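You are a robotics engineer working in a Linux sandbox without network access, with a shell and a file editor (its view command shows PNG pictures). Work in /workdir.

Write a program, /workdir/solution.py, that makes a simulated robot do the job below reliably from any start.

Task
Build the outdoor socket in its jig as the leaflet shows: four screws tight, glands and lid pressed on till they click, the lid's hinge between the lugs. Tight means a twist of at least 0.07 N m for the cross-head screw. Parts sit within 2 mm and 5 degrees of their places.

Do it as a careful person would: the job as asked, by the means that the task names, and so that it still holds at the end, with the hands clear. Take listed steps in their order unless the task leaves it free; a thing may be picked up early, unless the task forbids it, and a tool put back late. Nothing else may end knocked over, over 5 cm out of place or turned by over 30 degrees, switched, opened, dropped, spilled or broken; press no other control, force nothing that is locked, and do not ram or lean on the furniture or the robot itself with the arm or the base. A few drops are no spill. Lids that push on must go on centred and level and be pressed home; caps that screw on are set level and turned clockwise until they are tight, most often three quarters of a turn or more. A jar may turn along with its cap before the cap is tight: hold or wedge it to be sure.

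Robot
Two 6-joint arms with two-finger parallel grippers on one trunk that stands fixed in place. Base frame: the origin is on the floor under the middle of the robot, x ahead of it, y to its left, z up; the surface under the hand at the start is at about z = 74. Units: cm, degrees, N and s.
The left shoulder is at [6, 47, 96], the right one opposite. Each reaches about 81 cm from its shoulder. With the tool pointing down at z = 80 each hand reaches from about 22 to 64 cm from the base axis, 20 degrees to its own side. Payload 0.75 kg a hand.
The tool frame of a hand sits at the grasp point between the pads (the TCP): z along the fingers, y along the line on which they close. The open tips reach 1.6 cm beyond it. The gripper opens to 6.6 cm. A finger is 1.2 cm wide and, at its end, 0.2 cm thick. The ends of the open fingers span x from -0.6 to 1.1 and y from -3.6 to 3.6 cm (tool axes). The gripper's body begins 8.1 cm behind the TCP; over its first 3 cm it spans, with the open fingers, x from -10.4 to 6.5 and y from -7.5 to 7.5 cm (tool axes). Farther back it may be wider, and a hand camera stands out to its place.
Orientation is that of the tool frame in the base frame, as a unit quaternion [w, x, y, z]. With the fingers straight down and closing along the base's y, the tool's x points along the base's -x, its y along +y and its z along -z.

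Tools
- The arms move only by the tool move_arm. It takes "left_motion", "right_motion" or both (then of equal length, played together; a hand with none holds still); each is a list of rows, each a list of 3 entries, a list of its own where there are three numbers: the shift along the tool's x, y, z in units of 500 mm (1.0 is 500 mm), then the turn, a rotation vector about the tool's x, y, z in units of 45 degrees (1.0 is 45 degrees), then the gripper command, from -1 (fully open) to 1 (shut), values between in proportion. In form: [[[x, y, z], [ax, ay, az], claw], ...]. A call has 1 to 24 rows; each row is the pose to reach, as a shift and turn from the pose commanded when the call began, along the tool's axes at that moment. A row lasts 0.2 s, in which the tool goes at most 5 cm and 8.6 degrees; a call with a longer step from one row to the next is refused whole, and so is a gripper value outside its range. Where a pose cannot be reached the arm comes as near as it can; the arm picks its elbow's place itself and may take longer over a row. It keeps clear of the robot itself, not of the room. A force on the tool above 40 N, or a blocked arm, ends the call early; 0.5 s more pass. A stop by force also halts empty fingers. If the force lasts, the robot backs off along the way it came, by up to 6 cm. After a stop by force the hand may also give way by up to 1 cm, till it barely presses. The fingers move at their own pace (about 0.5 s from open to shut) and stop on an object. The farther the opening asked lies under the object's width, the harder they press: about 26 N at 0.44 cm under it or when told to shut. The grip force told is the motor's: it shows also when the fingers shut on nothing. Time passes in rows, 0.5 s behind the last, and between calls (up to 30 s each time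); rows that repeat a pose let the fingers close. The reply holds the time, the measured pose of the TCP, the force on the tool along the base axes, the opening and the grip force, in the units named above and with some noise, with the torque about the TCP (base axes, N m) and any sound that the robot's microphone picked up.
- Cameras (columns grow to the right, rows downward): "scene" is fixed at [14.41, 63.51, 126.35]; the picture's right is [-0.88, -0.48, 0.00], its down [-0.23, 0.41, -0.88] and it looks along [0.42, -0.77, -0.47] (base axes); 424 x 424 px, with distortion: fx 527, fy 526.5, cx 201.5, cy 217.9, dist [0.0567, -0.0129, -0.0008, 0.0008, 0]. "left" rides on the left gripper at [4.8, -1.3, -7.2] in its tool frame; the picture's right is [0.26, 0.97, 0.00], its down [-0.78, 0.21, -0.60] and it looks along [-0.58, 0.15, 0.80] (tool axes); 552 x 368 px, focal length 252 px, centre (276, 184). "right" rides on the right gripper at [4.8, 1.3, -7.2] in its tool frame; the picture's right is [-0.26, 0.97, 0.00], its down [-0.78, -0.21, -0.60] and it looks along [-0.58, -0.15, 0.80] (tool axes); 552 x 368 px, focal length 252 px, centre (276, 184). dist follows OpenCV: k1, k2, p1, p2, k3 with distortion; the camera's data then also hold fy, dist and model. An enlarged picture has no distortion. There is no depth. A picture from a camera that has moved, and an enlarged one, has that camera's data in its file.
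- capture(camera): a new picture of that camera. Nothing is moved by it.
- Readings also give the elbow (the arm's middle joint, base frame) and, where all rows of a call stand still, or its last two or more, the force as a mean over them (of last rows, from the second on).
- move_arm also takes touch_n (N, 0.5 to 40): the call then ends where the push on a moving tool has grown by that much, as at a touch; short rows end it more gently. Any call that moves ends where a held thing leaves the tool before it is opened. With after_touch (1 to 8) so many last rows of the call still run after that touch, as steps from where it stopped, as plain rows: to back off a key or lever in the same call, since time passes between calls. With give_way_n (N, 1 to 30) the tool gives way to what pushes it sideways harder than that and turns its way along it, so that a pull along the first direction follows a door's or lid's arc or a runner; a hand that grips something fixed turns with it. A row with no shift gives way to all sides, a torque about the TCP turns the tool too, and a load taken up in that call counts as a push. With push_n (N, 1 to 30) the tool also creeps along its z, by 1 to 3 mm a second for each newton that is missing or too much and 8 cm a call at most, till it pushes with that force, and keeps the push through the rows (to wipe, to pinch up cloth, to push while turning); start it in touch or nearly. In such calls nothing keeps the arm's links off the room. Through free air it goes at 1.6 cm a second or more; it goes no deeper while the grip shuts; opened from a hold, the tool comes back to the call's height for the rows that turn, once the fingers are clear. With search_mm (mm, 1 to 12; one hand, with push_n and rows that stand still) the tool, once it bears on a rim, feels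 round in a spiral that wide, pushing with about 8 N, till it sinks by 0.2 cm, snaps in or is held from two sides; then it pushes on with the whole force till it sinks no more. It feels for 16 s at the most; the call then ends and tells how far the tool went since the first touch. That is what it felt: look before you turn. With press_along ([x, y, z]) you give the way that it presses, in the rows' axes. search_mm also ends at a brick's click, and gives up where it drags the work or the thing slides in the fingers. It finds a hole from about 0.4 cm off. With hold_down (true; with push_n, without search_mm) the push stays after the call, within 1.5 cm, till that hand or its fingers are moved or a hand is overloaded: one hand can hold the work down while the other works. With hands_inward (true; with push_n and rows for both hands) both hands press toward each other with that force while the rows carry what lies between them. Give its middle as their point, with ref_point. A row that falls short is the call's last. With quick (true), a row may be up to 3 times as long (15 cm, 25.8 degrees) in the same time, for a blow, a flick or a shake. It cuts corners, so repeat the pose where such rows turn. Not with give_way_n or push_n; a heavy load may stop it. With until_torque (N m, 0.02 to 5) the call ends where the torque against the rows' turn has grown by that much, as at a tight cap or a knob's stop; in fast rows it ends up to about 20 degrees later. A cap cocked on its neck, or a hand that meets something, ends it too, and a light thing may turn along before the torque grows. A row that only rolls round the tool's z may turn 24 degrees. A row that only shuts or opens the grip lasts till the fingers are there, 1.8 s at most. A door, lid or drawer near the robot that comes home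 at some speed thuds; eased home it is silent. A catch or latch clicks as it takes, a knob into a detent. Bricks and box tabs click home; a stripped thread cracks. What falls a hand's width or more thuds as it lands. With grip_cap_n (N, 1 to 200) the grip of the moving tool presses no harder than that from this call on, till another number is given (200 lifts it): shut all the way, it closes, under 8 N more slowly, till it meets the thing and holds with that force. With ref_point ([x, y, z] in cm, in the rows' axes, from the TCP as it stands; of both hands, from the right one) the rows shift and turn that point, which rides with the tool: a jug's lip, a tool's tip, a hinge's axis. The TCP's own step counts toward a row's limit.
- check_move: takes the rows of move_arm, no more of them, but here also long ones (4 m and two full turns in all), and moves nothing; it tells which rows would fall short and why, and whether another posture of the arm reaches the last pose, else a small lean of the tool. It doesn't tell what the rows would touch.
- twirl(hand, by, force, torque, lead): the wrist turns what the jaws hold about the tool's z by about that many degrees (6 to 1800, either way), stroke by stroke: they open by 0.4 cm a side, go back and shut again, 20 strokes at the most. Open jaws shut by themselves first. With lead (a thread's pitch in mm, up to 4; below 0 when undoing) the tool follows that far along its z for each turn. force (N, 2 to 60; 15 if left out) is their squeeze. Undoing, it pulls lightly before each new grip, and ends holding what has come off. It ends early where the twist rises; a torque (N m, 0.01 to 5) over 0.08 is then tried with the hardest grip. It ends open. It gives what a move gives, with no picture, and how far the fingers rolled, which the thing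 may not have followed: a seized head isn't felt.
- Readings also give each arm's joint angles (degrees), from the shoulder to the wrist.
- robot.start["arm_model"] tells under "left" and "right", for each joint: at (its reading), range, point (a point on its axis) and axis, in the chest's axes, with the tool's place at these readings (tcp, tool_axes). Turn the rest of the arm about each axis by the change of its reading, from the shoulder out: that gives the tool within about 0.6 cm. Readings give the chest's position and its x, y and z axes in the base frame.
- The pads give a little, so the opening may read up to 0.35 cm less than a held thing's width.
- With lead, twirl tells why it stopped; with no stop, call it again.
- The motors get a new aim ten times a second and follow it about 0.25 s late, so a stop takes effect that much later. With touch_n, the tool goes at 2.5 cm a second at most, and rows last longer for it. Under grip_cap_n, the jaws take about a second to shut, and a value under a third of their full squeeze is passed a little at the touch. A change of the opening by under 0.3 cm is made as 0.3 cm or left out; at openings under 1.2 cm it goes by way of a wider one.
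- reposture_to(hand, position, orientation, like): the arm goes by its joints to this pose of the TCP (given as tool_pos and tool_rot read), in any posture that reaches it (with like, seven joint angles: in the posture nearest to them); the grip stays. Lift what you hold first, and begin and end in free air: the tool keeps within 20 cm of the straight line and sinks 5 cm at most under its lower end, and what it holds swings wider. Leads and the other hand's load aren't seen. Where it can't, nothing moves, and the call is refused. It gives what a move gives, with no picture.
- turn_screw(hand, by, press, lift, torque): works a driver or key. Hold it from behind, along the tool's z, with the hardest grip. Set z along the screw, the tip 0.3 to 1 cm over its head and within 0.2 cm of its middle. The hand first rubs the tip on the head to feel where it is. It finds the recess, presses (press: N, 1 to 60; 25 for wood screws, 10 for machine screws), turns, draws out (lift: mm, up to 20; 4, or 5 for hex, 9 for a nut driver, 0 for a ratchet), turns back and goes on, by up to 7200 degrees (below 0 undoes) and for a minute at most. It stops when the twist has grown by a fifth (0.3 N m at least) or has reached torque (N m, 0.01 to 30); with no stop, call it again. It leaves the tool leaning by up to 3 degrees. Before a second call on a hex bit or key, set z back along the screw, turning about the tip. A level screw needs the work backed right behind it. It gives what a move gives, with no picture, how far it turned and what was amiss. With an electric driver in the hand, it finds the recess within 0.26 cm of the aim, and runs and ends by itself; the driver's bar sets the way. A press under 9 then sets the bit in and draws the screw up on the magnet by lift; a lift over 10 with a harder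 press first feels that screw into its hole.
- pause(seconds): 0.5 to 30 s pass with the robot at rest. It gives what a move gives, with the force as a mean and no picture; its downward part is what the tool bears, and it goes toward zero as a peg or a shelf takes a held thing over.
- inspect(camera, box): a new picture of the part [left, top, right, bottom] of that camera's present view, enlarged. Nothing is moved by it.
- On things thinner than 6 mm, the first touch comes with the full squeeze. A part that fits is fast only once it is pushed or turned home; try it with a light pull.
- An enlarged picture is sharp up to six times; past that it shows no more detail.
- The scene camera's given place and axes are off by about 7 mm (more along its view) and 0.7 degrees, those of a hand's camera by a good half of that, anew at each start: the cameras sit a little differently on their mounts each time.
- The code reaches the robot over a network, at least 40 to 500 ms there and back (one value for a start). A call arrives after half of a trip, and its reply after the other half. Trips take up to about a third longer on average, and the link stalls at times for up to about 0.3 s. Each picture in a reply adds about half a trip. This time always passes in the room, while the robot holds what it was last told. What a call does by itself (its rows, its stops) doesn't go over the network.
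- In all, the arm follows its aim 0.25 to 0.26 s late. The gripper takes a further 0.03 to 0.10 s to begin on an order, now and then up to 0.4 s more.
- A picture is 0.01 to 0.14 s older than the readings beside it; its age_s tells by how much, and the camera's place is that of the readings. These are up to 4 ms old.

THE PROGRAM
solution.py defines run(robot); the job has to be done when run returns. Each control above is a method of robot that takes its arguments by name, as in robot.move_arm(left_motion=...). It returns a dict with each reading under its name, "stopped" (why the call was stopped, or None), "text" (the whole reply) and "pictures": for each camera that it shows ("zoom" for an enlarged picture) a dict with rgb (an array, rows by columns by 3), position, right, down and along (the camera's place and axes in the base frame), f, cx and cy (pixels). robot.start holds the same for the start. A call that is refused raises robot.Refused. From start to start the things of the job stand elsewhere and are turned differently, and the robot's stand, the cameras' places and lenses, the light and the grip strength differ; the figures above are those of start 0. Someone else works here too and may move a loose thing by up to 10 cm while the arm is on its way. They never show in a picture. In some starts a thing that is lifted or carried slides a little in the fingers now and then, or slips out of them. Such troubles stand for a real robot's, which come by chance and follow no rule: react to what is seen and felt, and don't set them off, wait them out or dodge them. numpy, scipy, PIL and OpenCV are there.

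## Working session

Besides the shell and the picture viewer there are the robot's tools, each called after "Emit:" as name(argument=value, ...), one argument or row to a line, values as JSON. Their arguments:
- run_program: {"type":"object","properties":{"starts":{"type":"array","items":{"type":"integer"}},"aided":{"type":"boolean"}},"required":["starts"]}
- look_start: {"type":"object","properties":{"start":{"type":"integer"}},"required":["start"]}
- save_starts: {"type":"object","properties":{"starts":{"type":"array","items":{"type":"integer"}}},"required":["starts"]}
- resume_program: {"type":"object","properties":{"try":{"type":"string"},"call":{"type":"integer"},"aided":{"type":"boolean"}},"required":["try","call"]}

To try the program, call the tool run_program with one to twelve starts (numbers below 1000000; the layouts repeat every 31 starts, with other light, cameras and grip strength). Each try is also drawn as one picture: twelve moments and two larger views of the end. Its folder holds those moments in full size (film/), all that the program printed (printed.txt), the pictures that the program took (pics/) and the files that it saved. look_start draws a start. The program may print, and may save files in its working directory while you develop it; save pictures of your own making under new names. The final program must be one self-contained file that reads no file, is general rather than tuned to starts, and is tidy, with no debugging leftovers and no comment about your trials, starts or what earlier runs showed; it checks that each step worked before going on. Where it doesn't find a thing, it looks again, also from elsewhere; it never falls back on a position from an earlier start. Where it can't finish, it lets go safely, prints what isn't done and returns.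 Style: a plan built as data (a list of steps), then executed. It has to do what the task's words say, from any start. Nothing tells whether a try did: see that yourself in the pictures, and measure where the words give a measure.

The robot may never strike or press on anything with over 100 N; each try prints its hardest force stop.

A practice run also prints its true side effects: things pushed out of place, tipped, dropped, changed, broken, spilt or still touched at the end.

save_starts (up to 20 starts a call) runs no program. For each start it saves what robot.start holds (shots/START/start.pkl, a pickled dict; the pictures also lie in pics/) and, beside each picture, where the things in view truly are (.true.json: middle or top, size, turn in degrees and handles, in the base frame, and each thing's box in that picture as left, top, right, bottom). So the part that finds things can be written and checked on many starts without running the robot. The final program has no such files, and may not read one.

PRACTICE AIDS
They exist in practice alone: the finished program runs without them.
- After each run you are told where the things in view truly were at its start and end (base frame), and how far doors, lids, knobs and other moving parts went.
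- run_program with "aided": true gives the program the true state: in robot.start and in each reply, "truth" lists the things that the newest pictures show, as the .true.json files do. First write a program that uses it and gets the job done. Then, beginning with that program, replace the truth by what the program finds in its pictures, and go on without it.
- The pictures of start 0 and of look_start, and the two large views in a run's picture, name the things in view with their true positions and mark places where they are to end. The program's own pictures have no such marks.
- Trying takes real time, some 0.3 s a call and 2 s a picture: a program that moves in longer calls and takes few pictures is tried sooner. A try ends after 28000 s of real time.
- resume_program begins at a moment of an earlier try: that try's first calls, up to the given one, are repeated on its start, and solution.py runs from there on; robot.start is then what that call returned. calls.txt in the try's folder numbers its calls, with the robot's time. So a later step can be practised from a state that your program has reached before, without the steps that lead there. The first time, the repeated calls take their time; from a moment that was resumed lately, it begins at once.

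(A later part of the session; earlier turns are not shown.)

```bash
cd /workdir; wc -l src/*.py; cat src/10_geom.py src/20_shape.py
```

```text
    97 src/10_geom.py
   144 src/20_shape.py
   232 src/30_vision.py
   140 src/40_parts.py
   346 src/50_arm.py
   361 src/60_cell.py
   334 src/70_eyes.py
   207 src/80_hands.py
   130 src/83_driver.py
   406 src/85_job.py
    21 src/88_plan.py
    22 src/90_run.py
  2440 total
"""Builds the outdoor socket in its jig.

Lengths are in cm and angles in degrees.  Poses are 4x4 matrices.  Every part has a
frame that is parallel to the jig's once the part is in place: x toward the lugs,
y along the glands, z up.
"""
import contextlib
import copy
import functools
import itertools
import math

import cv2
import numpy as np
from scipy.optimize import least_squares
from scipy.spatial import ConvexHull, cKDTree
from scipy.spatial.transform import Rotation

inv = np.linalg.inv
norm = np.linalg.norm
X, Y, Z = np.eye(3)
TABLE = 74.0
BACK = 70.5          # the hands keep before this line, behind which the leaflet stands
TRUNK = (18.5, 83.5)  # how far the robot's own body comes forward, and up
CORNERS = [(-1, -1), (-1, 1), (1, 1), (1, -1)]


# ---------------------------------------------------------------- geometry

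def rot(vector):
    """Rotation matrix of a rotation vector."""
    return cv2.Rodrigues(np.radians(np.asarray(vector, float)))[0]


def rotvec(R):
    return np.degrees(Rotation.from_matrix(R[:3, :3]).as_rotvec())


def pose(p=(0, 0, 0), R=None):
    T = np.eye(4)
    T[:3, 3] = p
    if R is not None:
        T[:3, :3] = R[:3, :3]
    return T


def turned(vector):
    return pose(R=rot(vector))


def flat(x, y, z, yaw=0.0):
    return pose((x, y, z), rot(Z * yaw))


def apply(T, points):
    return np.asarray(points, float) @ T[:3, :3].T + T[:3, 3]


def unit(v):
    return v / np.maximum(norm(v, axis=-1, keepdims=True), 1e-12)


def wrap(angle, period=360.0):
    return (angle + period / 2) % period - period / 2


def yaw_of(T):
    return np.degrees(np.arctan2(T[1, 0] - T[0, 1], T[0, 0] + T[1, 1]))


def angle_between(a, b):
    return np.degrees(np.arctan2(norm(np.cross(a, b)), a @ b))


def swing(a, b):
    """The smallest rotation that takes direction a to direction b."""
    return rot(unit(np.cross(a, b)) * angle_between(a, b))


def levelled(T, up=Z):
    """The pose T tipped about its origin till its own direction `up` is the vertical."""
    return pose(T[:3, 3], swing(T[:3, :3] @ up, Z) @ T[:3, :3])


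def twist(d):
    """Pose of a six-vector: shift, then rotation vector."""
    return pose(d[:3], rot(d[3:]))


def untwist(T):
    return np.r_[T[:3, 3], rotvec(T)]


def pointing(yaw, lean):
    """Tool axes with the fingers down, leaning by `lean` toward the heading `yaw`."""
    return rot(Z * yaw) @ rot(-Y * lean) @ np.diag([-1.0, 1.0, -1.0])


# ---------------------------------------------------------------- shapes

# Where two materials meet, the one that comes first here tells the edge's look:
# weights of log red, green and blue that give a higher sum on its side.
LOOKS = {
    'blue': (-0.7, 0.0, 0.7), 'red': (0.7, -0.7, 0.0), 'yellow': (0.3, 0.3, -0.6), 'brass': (0.7, 0.0, -0.7),
    'hole': (0.0, -0.3, -0.7), 'black': (-0.6, -0.4, 0.0), 'white': (-0.5, 0.0, 1.2),
    'bright': (0.0, 0.3, 0.7), 'slate': (-0.9, -0.2, 0.2), 'steel': (-0.7, 0.0, 1.1),
    'brown': (1.0, -3.0, 1.8), 'wood': (0.0, 0.0, 0.0), 'plain': (0.0, 0.0, 0.0),
}
MATERIAL = {name: i for i, name in enumerate(LOOKS)}
LOOK = np.array(list(LOOKS.values()), np.float32)


def ring(radius, n=32, at=(0, 0), phase=0.0):
    a = np.radians(phase + np.arange(n) * 360 / n)
    return np.c_[np.cos(a), np.sin(a)] * radius + at


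def rounded(hx, hy, r=0.0, at=(0, 0), n=5):
    """Outline of a rectangle with round corners, anticlockwise."""
    out = []
    for k, (sx, sy) in enumerate([(1, 1), (-1, 1), (-1, -1), (1, -1)]):
        a = np.radians(90 * k + np.linspace(0, 90, n if r else 1))
        out.append(np.c_[sx * (hx - r) + r * np.cos(a), sy * (hy - r) + r * np.sin(a)])
    return np.vstack(out) + at


def at_height(outline, z):
    return np.c_[outline, np.full(len(outline), z)]


def prism(outline, z0, z1):
    return np.vstack([at_height(outline, z0), at_height(outline, z1)])


def lathe(profile, n=32, at=(0, 0)):
    return np.vstack([at_height(ring(r, n, at), z) for r, z in profile])


def bevelled(hx, hy, z0, z1, r, at=(0, 0)):
    """A block with all of its edges rounded."""
    out = []
    for a in np.radians([0, 30, 60, 85]):
        cut, rise = r * (1 - np.cos(a)), r * (1 - np.sin(a))
        out.append(prism(rounded(hx - cut, hy - cut, r - cut, at, 4), z0 + rise, z1 - rise))
    return np.vstack(out)


class Solid:
    """A convex piece of a shape.  `show`: 0 only hides, 1 gives its outline, 2 creases too."""

    def __init__(self, points, material, show=2):
        hull = ConvexHull(points)
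        self.points = hull.points[hull.vertices]
        self.material, self.show = MATERIAL[material], show
        eq = hull.equations
        self.planes = eq[np.unique(eq.round(5), axis=0, return_index=True)[1]]
        face, k = np.nonzero(hull.neighbors > np.arange(len(eq))[:, None])
        other = hull.neighbors[face, k]
        bend = np.sum(eq[face, :3] * eq[other, :3], 1)
        keep = bend < 0.99999
        face, k, other = face[keep], k[keep], other[keep]
        self.a = hull.points[hull.simplices[face, (k + 1) % 3]]
        self.b = hull.points[hull.simplices[face, (k + 2) % 3]]
        self.faces = eq[face], eq[other]
        self.sharp = bend[keep] < 0.6

    def moved(self, T):
        return Solid(apply(T, self.points), list(LOOKS)[self.material], self.show)

    def edges(self, eye):
        """Ends of the edges that may show, a direction across each, and its being a crease."""
        one, two = (f[:, :3] @ eye + f[:, 3] > 0 for f in self.faces)
        crease = one & two & self.sharp & (self.show > 1)
        keep = ((one != two) | crease) & (self.show > 0)
        out = np.where(crease[:, None], self.faces[0][:, :3] - self.faces[1][:, :3],
                       self.faces[0][:, :3] + self.faces[1][:, :3])
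        return self.a[keep], self.b[keep], out[keep], crease[keep]


class Mark:
    """A closed outline on a face.  With a depth it is a hole that one sees through."""

    def __init__(self, outline, z, material, frame=None, depth=0.0, inside=True):
        frame = np.eye(4) if frame is None else frame
        self.a = apply(frame, at_height(outline, z))
        self.b = np.roll(self.a, -1, 0)
        self.up = frame[:3, 2]
        self.out = unit(np.cross(self.b - self.a, self.up))
        self.material, self.depth, self.inside = MATERIAL[material], depth, inside

    def moved(self, T):
        mark, R = copy.copy(self), T[:3, :3].T
        mark.a, mark.b, mark.up, mark.out = apply(T, self.a), apply(T, self.b), self.up @ R, self.out @ R
        return mark

    def edges(self, eye):
        """Ends of the edges, the direction away from the material, and how far each is sunk."""
        sight = unit(eye - self.a)
        rise = sight @ self.up
        far_wall = (np.sum(sight * self.out, 1) < 0) * self.depth
        keep = rise > 0.3
        if self.depth:
            centre = self.a.mean(0)
            shift = (sight / np.maximum(rise, 0.1)[:, None] - self.up) * self.depth
            moved = self.a + np.where(far_wall[:, None] > 0, shift, -shift)
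            keep &= norm(moved - centre, axis=1) < norm(self.a - centre, axis=1)
        out = self.out if self.inside else -self.out
        return self.a[keep], self.b[keep], out[keep], far_wall[keep]


class Shape:
    """Convex solids and marks in one frame."""

    def __init__(self, solids, marks=()):
        self.solids, self.marks = list(solids), list(marks)
        self.points = np.vstack([s.points for s in self.solids])
        self.low, self.high = self.points.min(0), self.points.max(0)
        self.centre = (self.low + self.high) / 2
        self.planes = np.vstack([s.planes for s in self.solids]).astype(np.float32)
        self.first = np.cumsum([0] + [len(s.planes) for s in self.solids])[:-1]
        self.materials = np.array([s.material for s in self.solids])
        for s in self.solids:
            for one, two in (s.faces, s.faces[::-1]):
                s.sharp &= self.distance((s.a + s.b) / 2 + 0.03 * one[:, :3] - 0.02 * two[:, :3]) > 0

    def cast(self, eye, rays):
        """For each ray eye + t * ray: the first t at which it hits, and the material there."""
        height = self.planes[:, :3] @ eye.astype(np.float32) + self.planes[:, 3]
        rate = self.planes[:, :3] @ rays.T.astype(np.float32)
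        rate[rate == 0] = 1e-9
        t = -height[:, None] / rate
        enter = np.maximum.reduceat(np.where(rate < 0, t, -np.inf), self.first)
        leave = np.minimum.reduceat(np.where(rate > 0, t, np.inf), self.first)
        enter[(enter >= leave) | (enter < 0)] = np.inf
        return enter.min(0), self.materials[enter.argmin(0)]

    def distance(self, points):
        """How far outside the points are (a lower bound near corners; below 0 inside)."""
        height = self.planes[:, :3] @ points.T.astype(np.float32) + self.planes[:, 3:]
        return np.maximum.reduceat(height, self.first).min(0)
```

```bash
cd /workdir; cat src/30_vision.py src/40_parts.py
```

```text
# ---------------------------------------------------------------- vision

class Picture:
    """One picture, with the camera's pose as the robot reads it."""

    def __init__(self, data):
        self.rgb = data['rgb']
        self.f, self.centre = float(data['f']), np.array([data['cx'], data['cy']], float) - 0.5
        axes = np.c_[data['right'], data['down'], data['along']]
        self.T = pose(data['position'], Rotation.from_matrix(axes).as_matrix())
        self.size = np.array(self.rgb.shape[1::-1])
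        self.smooth = cv2.GaussianBlur(self.rgb.astype(np.float32), (0, 0), 0.8)

    def pixels(self, points):
        """Pixels of points that are given in the camera's frame."""
        return points[..., :2] / np.maximum(points[..., 2:], 0.1) * self.f + self.centre

    def rays(self, pixels):
        d = (np.asarray(pixels, float) - self.centre) / self.f
        return np.concatenate([d, np.ones_like(d[..., :1])], -1)

    def holds(self, pixels, margin=3):
        return np.all((pixels >= margin) & (pixels < self.size - 1 - margin), -1)

    def off_bench(self, pixels):
        """Which pixels show the room behind the bench, or its wood at so flat an angle that it glares."""
        d = unit(self.rays(pixels)) @ self.T[:3, :3].T
        far = self.T[0, 3] + d[:, 0] * (self.T[2, 3] - TABLE) / np.maximum(-d[:, 2], 0.01)
        return (d[:, 2] > -0.25) | (far > BACK)

    def colours(self, pixels):
        pixels = pixels.astype(np.float32)
        return cv2.remap(self.smooth, pixels[..., 0], pixels[..., 1], cv2.INTER_LINEAR,
                         borderMode=cv2.BORDER_REPLICATE)


def cast(scene, rays):
    """Depth, material and number of the shape that each ray of the camera meets."""
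    depth = np.full(len(rays), np.inf)
    material = np.full(len(rays), MATERIAL['wood'])
    owner = np.full(len(rays), -1)
    for i, (shape, T) in enumerate(scene):
        back = inv(T)
        d, m = shape.cast(back[:3, 3], rays @ back[:3, :3].T)
        near = d < depth
        depth[near], material[near], owner[near] = d[near], m[near], i
    return depth, material, owner


def along_edges(pic, T, a, b, spacing):
    """Evenly spaced points on the segments a-b, and the segment that each lies on."""
    length = norm(pic.pixels(apply(T, a)) - pic.pixels(apply(T, b)), axis=1)
    length = np.minimum(length, 1500) * (np.minimum(apply(T, a)[:, 2], apply(T, b)[:, 2]) > 1)
    ends = np.cumsum(length)
    s = np.arange(spacing / 2, ends[-1] if len(ends) else 0, spacing)
    i = np.searchsorted(ends, s)
    return b[i] + (a[i] - b[i]) * ((ends[i] - s) / length[i])[:, None], i


class Outline:
    """The edges that a shape at pose T (camera frame) shows among other shapes."""

    def __init__(self, pic, shape, T, others=(), spacing=4.0):
        eye = inv(T)[:3, 3]
        rows = [np.zeros((0, 14))]
        for piece in shape.solids + shape.marks:
            a, b, out, extra = piece.edges(eye)
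            if len(a):
                sunk = extra[:, None] * piece.up if isinstance(piece, Mark) else np.zeros_like(a)
                kind = np.full(len(a), 2) if isinstance(piece, Mark) else extra
                rows.append(np.c_[a, b, out, sunk, kind, np.full(len(a), piece.material)])
        rows = np.vstack(rows)
        top, i = along_edges(pic, T, rows[:, 0:3], rows[:, 3:6], spacing)
        seen = pic.holds(pic.pixels(apply(T, top)))
        top, rows = top[seen], rows[i[seen]]
        self.P, self.D = top - rows[:, 9:12], unit(rows[:, 3:6] - rows[:, 0:3])
        kind, material = rows[:, 12].astype(int), rows[:, 13].astype(int)
        u, n = self.project(pic, T)
        outward = pic.pixels(apply(T, self.P + 0.01 * rows[:, 6:9])) - u
        self.D[np.sum(outward * n, 1) < 0] *= -1
        n = self.project(pic, T)[1]
        C = apply(T, top)
        u, z, count = pic.pixels(C), C[:, 2], len(C)
        scene = [(shape, T)] + list(others)
        depth, met, owner = cast(scene, pic.rays(np.vstack([u - 1.2 * n, u + 1.2 * n])))
        d_in, d_out, m_in, m_out = depth[:count], depth[count:], met[:count], met[count:]
        slack = 0.03 + 5 * z / pic.f
        grazed = (owner[:count] == 0) & (kind == 0) & (m_in == material)
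        free = np.minimum(d_in + 3 * grazed, d_out) > z - slack
        own = (d_in < z + 6 * slack) & (owner[:count] == 0)
        m_in = np.where(kind == 2, material, m_in)
        differs = (m_in != m_out) | (kind == 2)
        mine = (m_in <= m_out) | (kind == 2)
        known = differs & ~(np.isinf(d_out) & pic.off_bench(u) & (kind != 2))
        self.look = np.where(mine[:, None], LOOK[m_in], -LOOK[m_out]) * known[:, None]
        keep = free & ((kind == 2) | own & (differs | (kind == 1) | (d_out > z + 0.25 + slack)))
        dark = (MATERIAL['black'], MATERIAL['slate'])
        keep &= ~(np.isin(m_in, dark) & np.isin(m_out, dark) & (kind != 2))
        keep &= ~((kind == 1) & (m_in != material))
        if others:
            wide = cast(others, pic.rays(np.vstack([u - 5 * n, u + 5 * n])))[0].reshape(2, -1)
            keep &= wide.min(0) > z - 0.6
        self.P, self.D, self.look = self.P[keep], self.D[keep], self.look[keep]
        self.signed = self.look.any(1)

    def project(self, pic, T):
        """Pixels of the points, and the edges' outward normals there."""
        u = pic.pixels(apply(T, self.P))
        t = unit(pic.pixels(apply(T, self.P + 0.01 * self.D)) - u)
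        return u, np.c_[t[:, 1], -t[:, 0]]

    def slopes(self, pic, T, pivot):
        """How far each point moves along its normal per cm and per degree about the pivot."""
        u, n = self.project(pic, T)
        C = apply(T, self.P)
        g = np.c_[n, -np.sum(n * C[:, :2], 1) / C[:, 2]] * (pic.f / C[:, 2:])
        g = g @ T[:3, :3]
        return np.c_[g, np.radians(np.cross(self.P - pivot, g))]

    def search(self, pic, T, reach):
        """Edges of the picture across each point: their offsets and how well they suit."""
        u, n = self.project(pic, T)
        s = np.arange(-reach - 3, reach + 4)
        t = np.c_[-n[:, 1], n[:, 0]]
        line = u[:, None] + s[:, None] * n[:, None]
        c = sum(pic.colours(line + k * t[:, None]) for k in (-1.5, 0, 1.5)) / 3
        step = np.log(c[:, :-4] + 10) - np.log(c[:, 4:] + 10)
        slope = c[:, 1:-3] - c[:, 3:-1]
        plain = np.where(self.signed[:, None], 0.25, 0.6) * norm(step, axis=2) / 1.7
        suits = np.einsum('nsk,nk->ns', step, self.look)
        suits = np.where(self.signed[:, None], np.maximum(suits, plain * 0.6), plain)
        g = norm(slope, axis=2)
        left, mid, right = g[:, :-2], g[:, 1:-1], g[:, 2:]
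        peak = (mid >= left) & (mid > right)
        offset = s[3:-3] + np.where(peak, 0.5 * (left - right) / np.minimum(left - 2 * mid + right, -1e-6), 0)
        suits = suits[:, 1:-1] ** 2
        return u, n, offset, peak * suits / (suits + 0.15 ** 2) * pic.holds(line[:, 3:-3], 1)


class Fit:
    """A pose in the camera's frame, with the share of the outline that the picture bears out.

    `evidence` counts the points that are borne out beyond chance; `merit` is that against the thing's size.
    """

    def __init__(self, T, score=0.0, count=0, info=None, evidence=-np.inf):
        self.T, self.score, self.count, self.evidence = T, score, count, evidence
        self.shown, self.merit = 1.0, -np.inf
        self.info = np.zeros((6, 6)) if info is None else info


def spread(across, along, tilt, yaw, up=Z):
    """Prior weights for a pose that is known to so many cm and degrees across and along its own direction `up`."""
    axis = np.outer(up, up)
    return (np.kron(np.diag([across ** -2.0, tilt ** -2.0]), np.eye(3) - axis) +
            np.kron(np.diag([along ** -2.0, yaw ** -2.0]), axis))


def blur(covariance):
    """By how many cm a pose with that covariance is uncertain."""
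    return math.sqrt(np.linalg.eigvalsh(covariance[:3, :3])[-1])


def refine(pic, shape, T, others=(), prior=None, mean=None, widths=(5, 2.5, 1.2, 0.8), spacing=4.0):
    """Moves a pose till the shape's outline lies on the picture's edges."""
    prior = spread(1, 1, 5, 8) if prior is None else prior
    mean = T if mean is None else mean
    fit = Fit(T)
    haze = np.hypot(0.4, 0.008 * pic.f / max(apply(T, shape.centre)[2], 3))
    for width in widths:
        outline = Outline(pic, shape, T, others, spacing)
        if len(outline.P) < 8:
            return Fit(T)
        trust = 60 / (60 + len(outline.P) * spacing / 4) / (haze + 0.3 * width) ** 2
        for _ in range(2):
            _, _, offset, weight = outline.search(pic, T, int(2.5 * width + 2))
            J = outline.slopes(pic, T, np.zeros(3))
            away, d = untwist(inv(mean) @ T), np.zeros(6)
            for _ in range(6):
                near = weight * np.exp(-0.5 * ((offset - (J @ d)[:, None]) / width) ** 2)
                total = near.sum(1)
                w = trust * total / (total + 0.25)
                aim = np.sum(near * offset, 1) / np.maximum(total, 1e-9)
                info = (J.T * w) @ J
                d = np.linalg.solve(info + prior, (J.T * w) @ aim - prior @ away)
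            T = T @ twist(d)
        share, borne = np.where(outline.signed, 1.0, 0.3), np.minimum(near.max(1) * 1.3, 1)
        fit = Fit(T, float(borne @ share / share.sum()), len(J), info, np.sum(borne - 0.35))
    return fit


def sweep(pic, shape, guesses, reach, others=(), grain=2.0, keep=1):
    """Slides each guessed pose across the picture, shrunk by `grain`, by up to `reach` pixels.

    Gives the best ones, each as it looks there and as it was turned in the guess.
    """
    small = cv2.resize(pic.smooth, None, fx=1 / grain, fy=1 / grain, interpolation=cv2.INTER_AREA)
    small = cv2.GaussianBlur(np.log(small + 10), (0, 0), 0.8)
    gx, gy = (cv2.Sobel(small, cv2.CV_32F, *d) / 3 for d in ((1, 0), (0, 1)))
    k = int(np.ceil(reach / grain))
    maps, found = {}, []

    def response(look, sector):
        if (look, sector) not in maps:
            a = sector * np.pi / 8
            g = -(gx * np.cos(a) + gy * np.sin(a)), gx * np.sin(a) - gy * np.cos(a)
            across, along = (v @ np.float32(look) if any(look) else norm(v, axis=2) * 0.35 for v in g)
            v = np.maximum(across - 0.8 * np.abs(along), 0) ** 2
            maps[look, sector] = np.pad(v / (v + 0.12 ** 2), k + 1)
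        return maps[look, sector]

    for T in guesses:
        outline = Outline(pic, shape, T, others, 3.0 * grain)
        if len(outline.P) < 8:
            continue
        u, n = outline.project(pic, T)
        u = np.clip((u + 0.5) / grain, 0, np.array(small.shape[1::-1]) - 1).astype(int) + 1
        sectors = np.round(np.arctan2(n[:, 1], n[:, 0]) * 8 / np.pi).astype(int) % 16
        share = np.where(outline.signed, 1.0, 0.3)
        total = np.zeros((2 * k + 1, 2 * k + 1), np.float32)
        for (i, j), look, sector, w in zip(u, outline.look.tolist(), sectors, share):
            total += w * response(tuple(look), sector)[j:j + 2 * k + 1, i:i + 2 * k + 1]
        centre = apply(T, shape.centre)
        for _ in range(math.ceil(keep / len(guesses))):
            j, i = np.unravel_index(total.argmax(), total.shape)
            ray = pic.rays(pic.pixels(centre) + np.array([i - k, j - k]) * grain)
            slid = pose(R=swing(centre, ray)) @ T
            found.append((total[j, i] / (share.sum() + 5), slid, pose(slid[:3, 3], T)))
            total[max(j - 5, 0):j + 6, max(i - 5, 0):i + 6] = 0
    return [f[1:] for f in sorted(found, key=lambda f: -f[0])[:keep]]


# ---------------------------------------------------------------- the things

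HOLE = 2.29          # the screw holes lie this far off both axes
BOX_HEIGHT = 5.0
POCKET = 0.76        # height of the rim of the pocket in the box
FLANGE = 5.6         # height of the insert's flange over the plate
GLAND_HEIGHT = 1.92  # of the gland holes' middle in the box
BORE_DEPTH = 6.4     # how deep the driver's bit stands in the tool block
PLATE = 75.4         # height of the jig's plate
GLAND_PLACES = [(2.05, y, 0) for y in (-3.5, 3.72)]                  # on the stand
SCREW_PLACES = [(-2.19, y, 0.9) for y in (5.5, 1.9, -1.7, -5.3)]


def make_jig():
    inner, outer, leg, top = 3.075, 3.83, 1.905, 5.61
    solids = [Solid(bevelled(6.16, 6.16, TABLE - PLATE - 0.1, 0, 0.15), 'slate', 1)]
    section = [(inner, 0), (outer, 0), (outer, top), (inner + 0.24, top), (inner, top - 0.52)]
    for sx, sy in CORNERS:
        bolt = lathe([(0.465, 0), (0.38, 0.09), (0.14, 0.15)], 16, (sx * 5.14, sy * 5.14))
        wall = np.array([(a, b, z) for a, z in section for b in (leg, a)])
        solids += [Solid(bolt, 'bright', 1), Solid(wall * (sx, sy, 1), 'steel'),
                   Solid(wall[:, [1, 0, 2]] * (sx, sy, 1), 'steel')]
    return Shape(solids)


def make_box():
    inner, outline = 2.705, rounded(3, 3, 0.55)
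    solids, marks, mouth = [Solid(prism(outline, 0, 0.3), 'white', 1)], [], []
    wall = np.vstack([outline[outline[:, 0] >= np.abs(outline[:, 1]) - 1e-6], [(inner, inner), (inner, -inner)]])
    arc = ring(0.44, 16, (HOLE, HOLE))[12:7:-1]
    boss = np.vstack([[(inner, HOLE - 0.44)], arc, [(HOLE - 0.44, inner)]])
    for k in range(4):
        F = turned(Z * 90 * k)
        solids.append(Solid(apply(F, prism(wall, 0, BOX_HEIGHT)), 'white', 1))
        solids.append(Solid(apply(F, prism(np.vstack([boss, [(inner, inner)]]), 0, BOX_HEIGHT)), 'white', 0))
        marks.append(Mark(ring(0.2, 16, (HOLE, HOLE)), BOX_HEIGHT, 'hole', F))
        mouth.append(boss @ F[:2, :2].T)
    solids.append(Solid(prism(rounded(2.0, 1.11), 0, POCKET), 'white', 0))
    marks += [Mark(np.vstack(mouth), BOX_HEIGHT, 'hole')] + [Mark(rounded(*r), POCKET, 'plain') for r in ((2.0, 1.11), (1.74, 0.82))]
    for side in (-1, 1):
        F = pose(Z * GLAND_HEIGHT, rot(X * 90 * side))
        marks += [Mark(ring(0.97, 24), 3, 'plain', F), Mark(ring(0.97, 24), -inner, 'plain', F)]
    return Shape(solids, marks)


def make_strip():
    marks = [Mark(ring(0.244, 16, (1.1 * i, 0.4 * j)), 1.43, 'brass') for i in (-1, 0, 1) for j in (-1, 1)]
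    marks += [Mark(ring(0.22, 16, (1.1 * i, 0)), 0.81, 'brass', pose(Z * 0.6, rot(X * 90 * j)))
              for i in (-1, 0, 1) for j in (-1, 1)]
    return Shape([Solid(bevelled(1.7, 0.8, 0, 1.4, 0.12), 'white', 1)], marks)


def make_gasket():
    holes = [ring(2.6, 48)] + [ring(0.287, 16, (HOLE * sx, HOLE * sy)) for sx, sy in CORNERS]
    return Shape([Solid(prism(rounded(3, 3, 0.59), 0, 0.2), 'black', 1)],
                 [Mark(h, 0.2, 'black', depth=0.2, inside=False) for h in holes])


def make_insert():
    """Its origin lies on the underside of the flange."""
    solids = [Solid(prism(rounded(3, 3, 0.6), 0, 0.4), 'blue'), Solid(lathe([(2.31, 0.4), (2.31, 1.11)], 48), 'blue'),
              Solid(lathe([(2.15, -0.9), (2.52, -0.45), (2.52, 0)]), 'black', 1),
              Solid(lathe([(1.85, -2.9), (2.15, -1.85), (2.15, -0.9)], 12), 'black', 0)]
    solids += [Solid(bevelled(0.4, 0.16, 0.3, 1.5, 0.1, (2.8, 1.2 * s)), 'blue', 1) for s in (-1, 1)]
    marks = [Mark(ring(0.24, 16, (HOLE * sx, HOLE * sy)), 0, 'blue', face, inside=False)
             for sx, sy in CORNERS for face in (pose(Z * 0.4), turned(X * 180))]
    marks += [Mark(rounded(0.42, 0.1, 0.09), 1.11, 'hole', flat(x, y, 0, yaw))
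              for x, y, yaw in ((0.42, 0, 0), (-0.965, 0.815, 30), (-0.965, -0.815, -30))]
    marks += [Mark(ring(0.28, 16, at), 2.9, 'brass', turned(X * 180)) for at in ring(1.26, 3, phase=60)]
    return Shape(solids, marks)


def make_lid():
    return Shape([Solid(lathe([(2.65, 0), (2.65, 0.8), (2.605, 0.905), (2.5, 0.95)], 48), 'blue', 1),
                  Solid(bevelled(0.42, 0.91, 0.37, 1.15, 0.12, (2.72, 0)), 'blue', 1),
                  Solid(bevelled(0.6, 0.87, 0.3, 0.74, 0.05, (-2.58, 0)), 'blue', 1),
                  Solid(apply(pose((2.81, 0, 0.75), rot(X * 90)), prism(ring(0.11, 12), -1.43, 1.43)), 'steel', 1)])


def make_gland():
    """Its origin lies on its shoulder; the thread points down."""
    flange = np.vstack([ring(1.185, 6, phase=a) for a in (-9, 9)])
    return Shape([Solid(lathe([(1.15, 0.37), (1.15, 0.87), (0.99, 1.145), (0.745, 1.345), (0.41, 1.39)]), 'white', 1),
                  Solid(prism(flange, 0, 0.37), 'white', 1), Solid(lathe([(0.84, -1.0), (0.96, -0.88), (0.96, 0)], 24), 'white', 1)],
                 [Mark(ring(0.36, 20), 1.39, 'plain'), Mark(ring(0.295, 20), 1.33, 'plain', depth=2.2),
                  Mark(ring(0.7, 24), 1.0, 'hole', turned(X * 180))])


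def make_screw():
    """Its origin lies on top of its head, whose side is a mirror and gives no outline."""
    return Shape([Solid(lathe([(0.46, -0.37), (0.46, -0.12), (0.366, 0)], 24), 'plain', 0),
                  Solid(lathe([(0.2, -1.98), (0.253, -1.93), (0.253, -0.37)], 24), 'bright', 1)],
                 [Mark(ring(0.366), 0, 'bright'), Mark(ring(0.285), 0, 'bright', inside=False)])


def make_lying_screw():
    """What shines of a screw that is seen from the side."""
    return Shape([Solid(lathe([(0.42, -0.37), (0.42, -0.12), (0.33, 0)], 24), 'bright', 1),
                  Solid(lathe([(0.15, -1.98), (0.2, -1.8), (0.2, -0.37)], 24), 'bright', 1)])


def make_driver():
    """Its origin is the tip of its bit."""
    solids = [Solid(bevelled(2.1, 2.06, 11.41, 22, 0.57), 'blue', 1),
              Solid(lathe([(0.7, 8.6), (1.49, 9.68), (1.49, 11.4)], 24), 'black', 1),
              Solid(bevelled(1.57, 0.394, 10.11, 11.0, 0.1, (-1.57, 0)), 'red', 1),
              Solid(lathe([(0.08, 0), (0.29, 0.72), (0.29, 2.1)], 24), 'black', 1),
              Solid(lathe([(0.34, 2.1), (0.34, 8.6)], 24), 'black', 1)]
    return Shape(solids, [Mark(rounded(1.5, 3.09), 2.1, 'black', pose(Z * 15.9, rot(X * 90 * s))) for s in (-1, 1)])


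def make_block():
    """The tool block with the hand driver in it, about the hole for the electric one."""
    handle = lathe([(1.0, 2.9), (1.48, 8.7), (1.5, 11.3), (1.1, 12.6)], 24, (0, -8.15))
    return Shape([Solid(prism(rounded(3.5, 9.5, 0, (0, -4.2)), -7, 0), 'wood', 0), Solid(handle, 'yellow', 1)],
                 [Mark(ring(0.55, 24), 0, 'hole')])


@functools.lru_cache(maxsize=8)
def make_fingers(opening):
    """The fingers in the tool's frame.  Only their straight front part gives an outline."""
    solids = []
    for s in (-1, 1):
        def section(back):
            return [(x, s * (opening / 2 + y), 1.6 - back) for x in (-0.11 - 0.36 * back, 0.86 + 0.205 * back)
                    for y in (0.1 * back, 0.23 + 0.432 * back)]
        root = [(x, s * (opening / 2 + y), z) for x, z in ((-2.7, -4.3), (2.9, -3.7), (2.9, -4.8), (2.1, -6.8), (-2.1, -6.8))
                for y in (0.6, 2.7)]
        solids += [Solid(section(0) + section(3.6), 'black', 1), Solid(section(3.5) + root, 'black', 0)]
    return Shape(solids)


JIG, BOX, STRIP, GASKET, INSERT, LID = make_jig(), make_box(), make_strip(), make_gasket(), make_insert(), make_lid()
GLAND, SCREW, LYING_SCREW, DRIVER, BLOCK = make_gland(), make_screw(), make_lying_screw(), make_driver(), make_block()
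BORE = Shape([Solid(prism(ring(0.55), -0.1, 0), 'wood', 0)], BLOCK.marks)
SCREW_HOLE = Shape([Solid(prism(ring(0.24), -0.1, 0), 'blue', 0)], [Mark(ring(0.24, 24), 0, 'blue', inside=False)])
STAND = Shape([Solid(prism(rounded(4.5, 8.5), -1.3, 0), 'brown', 1)])
REST = Shape([Solid(prism(rounded(4, 2), -1.3, -1.0), 'wood', 0)] +
             [Solid(prism(rounded(0.4, 1.9, 0, (x, 0)), -1.0, 0), 'wood', 0) for x in (-2.7, 2.7)])
```

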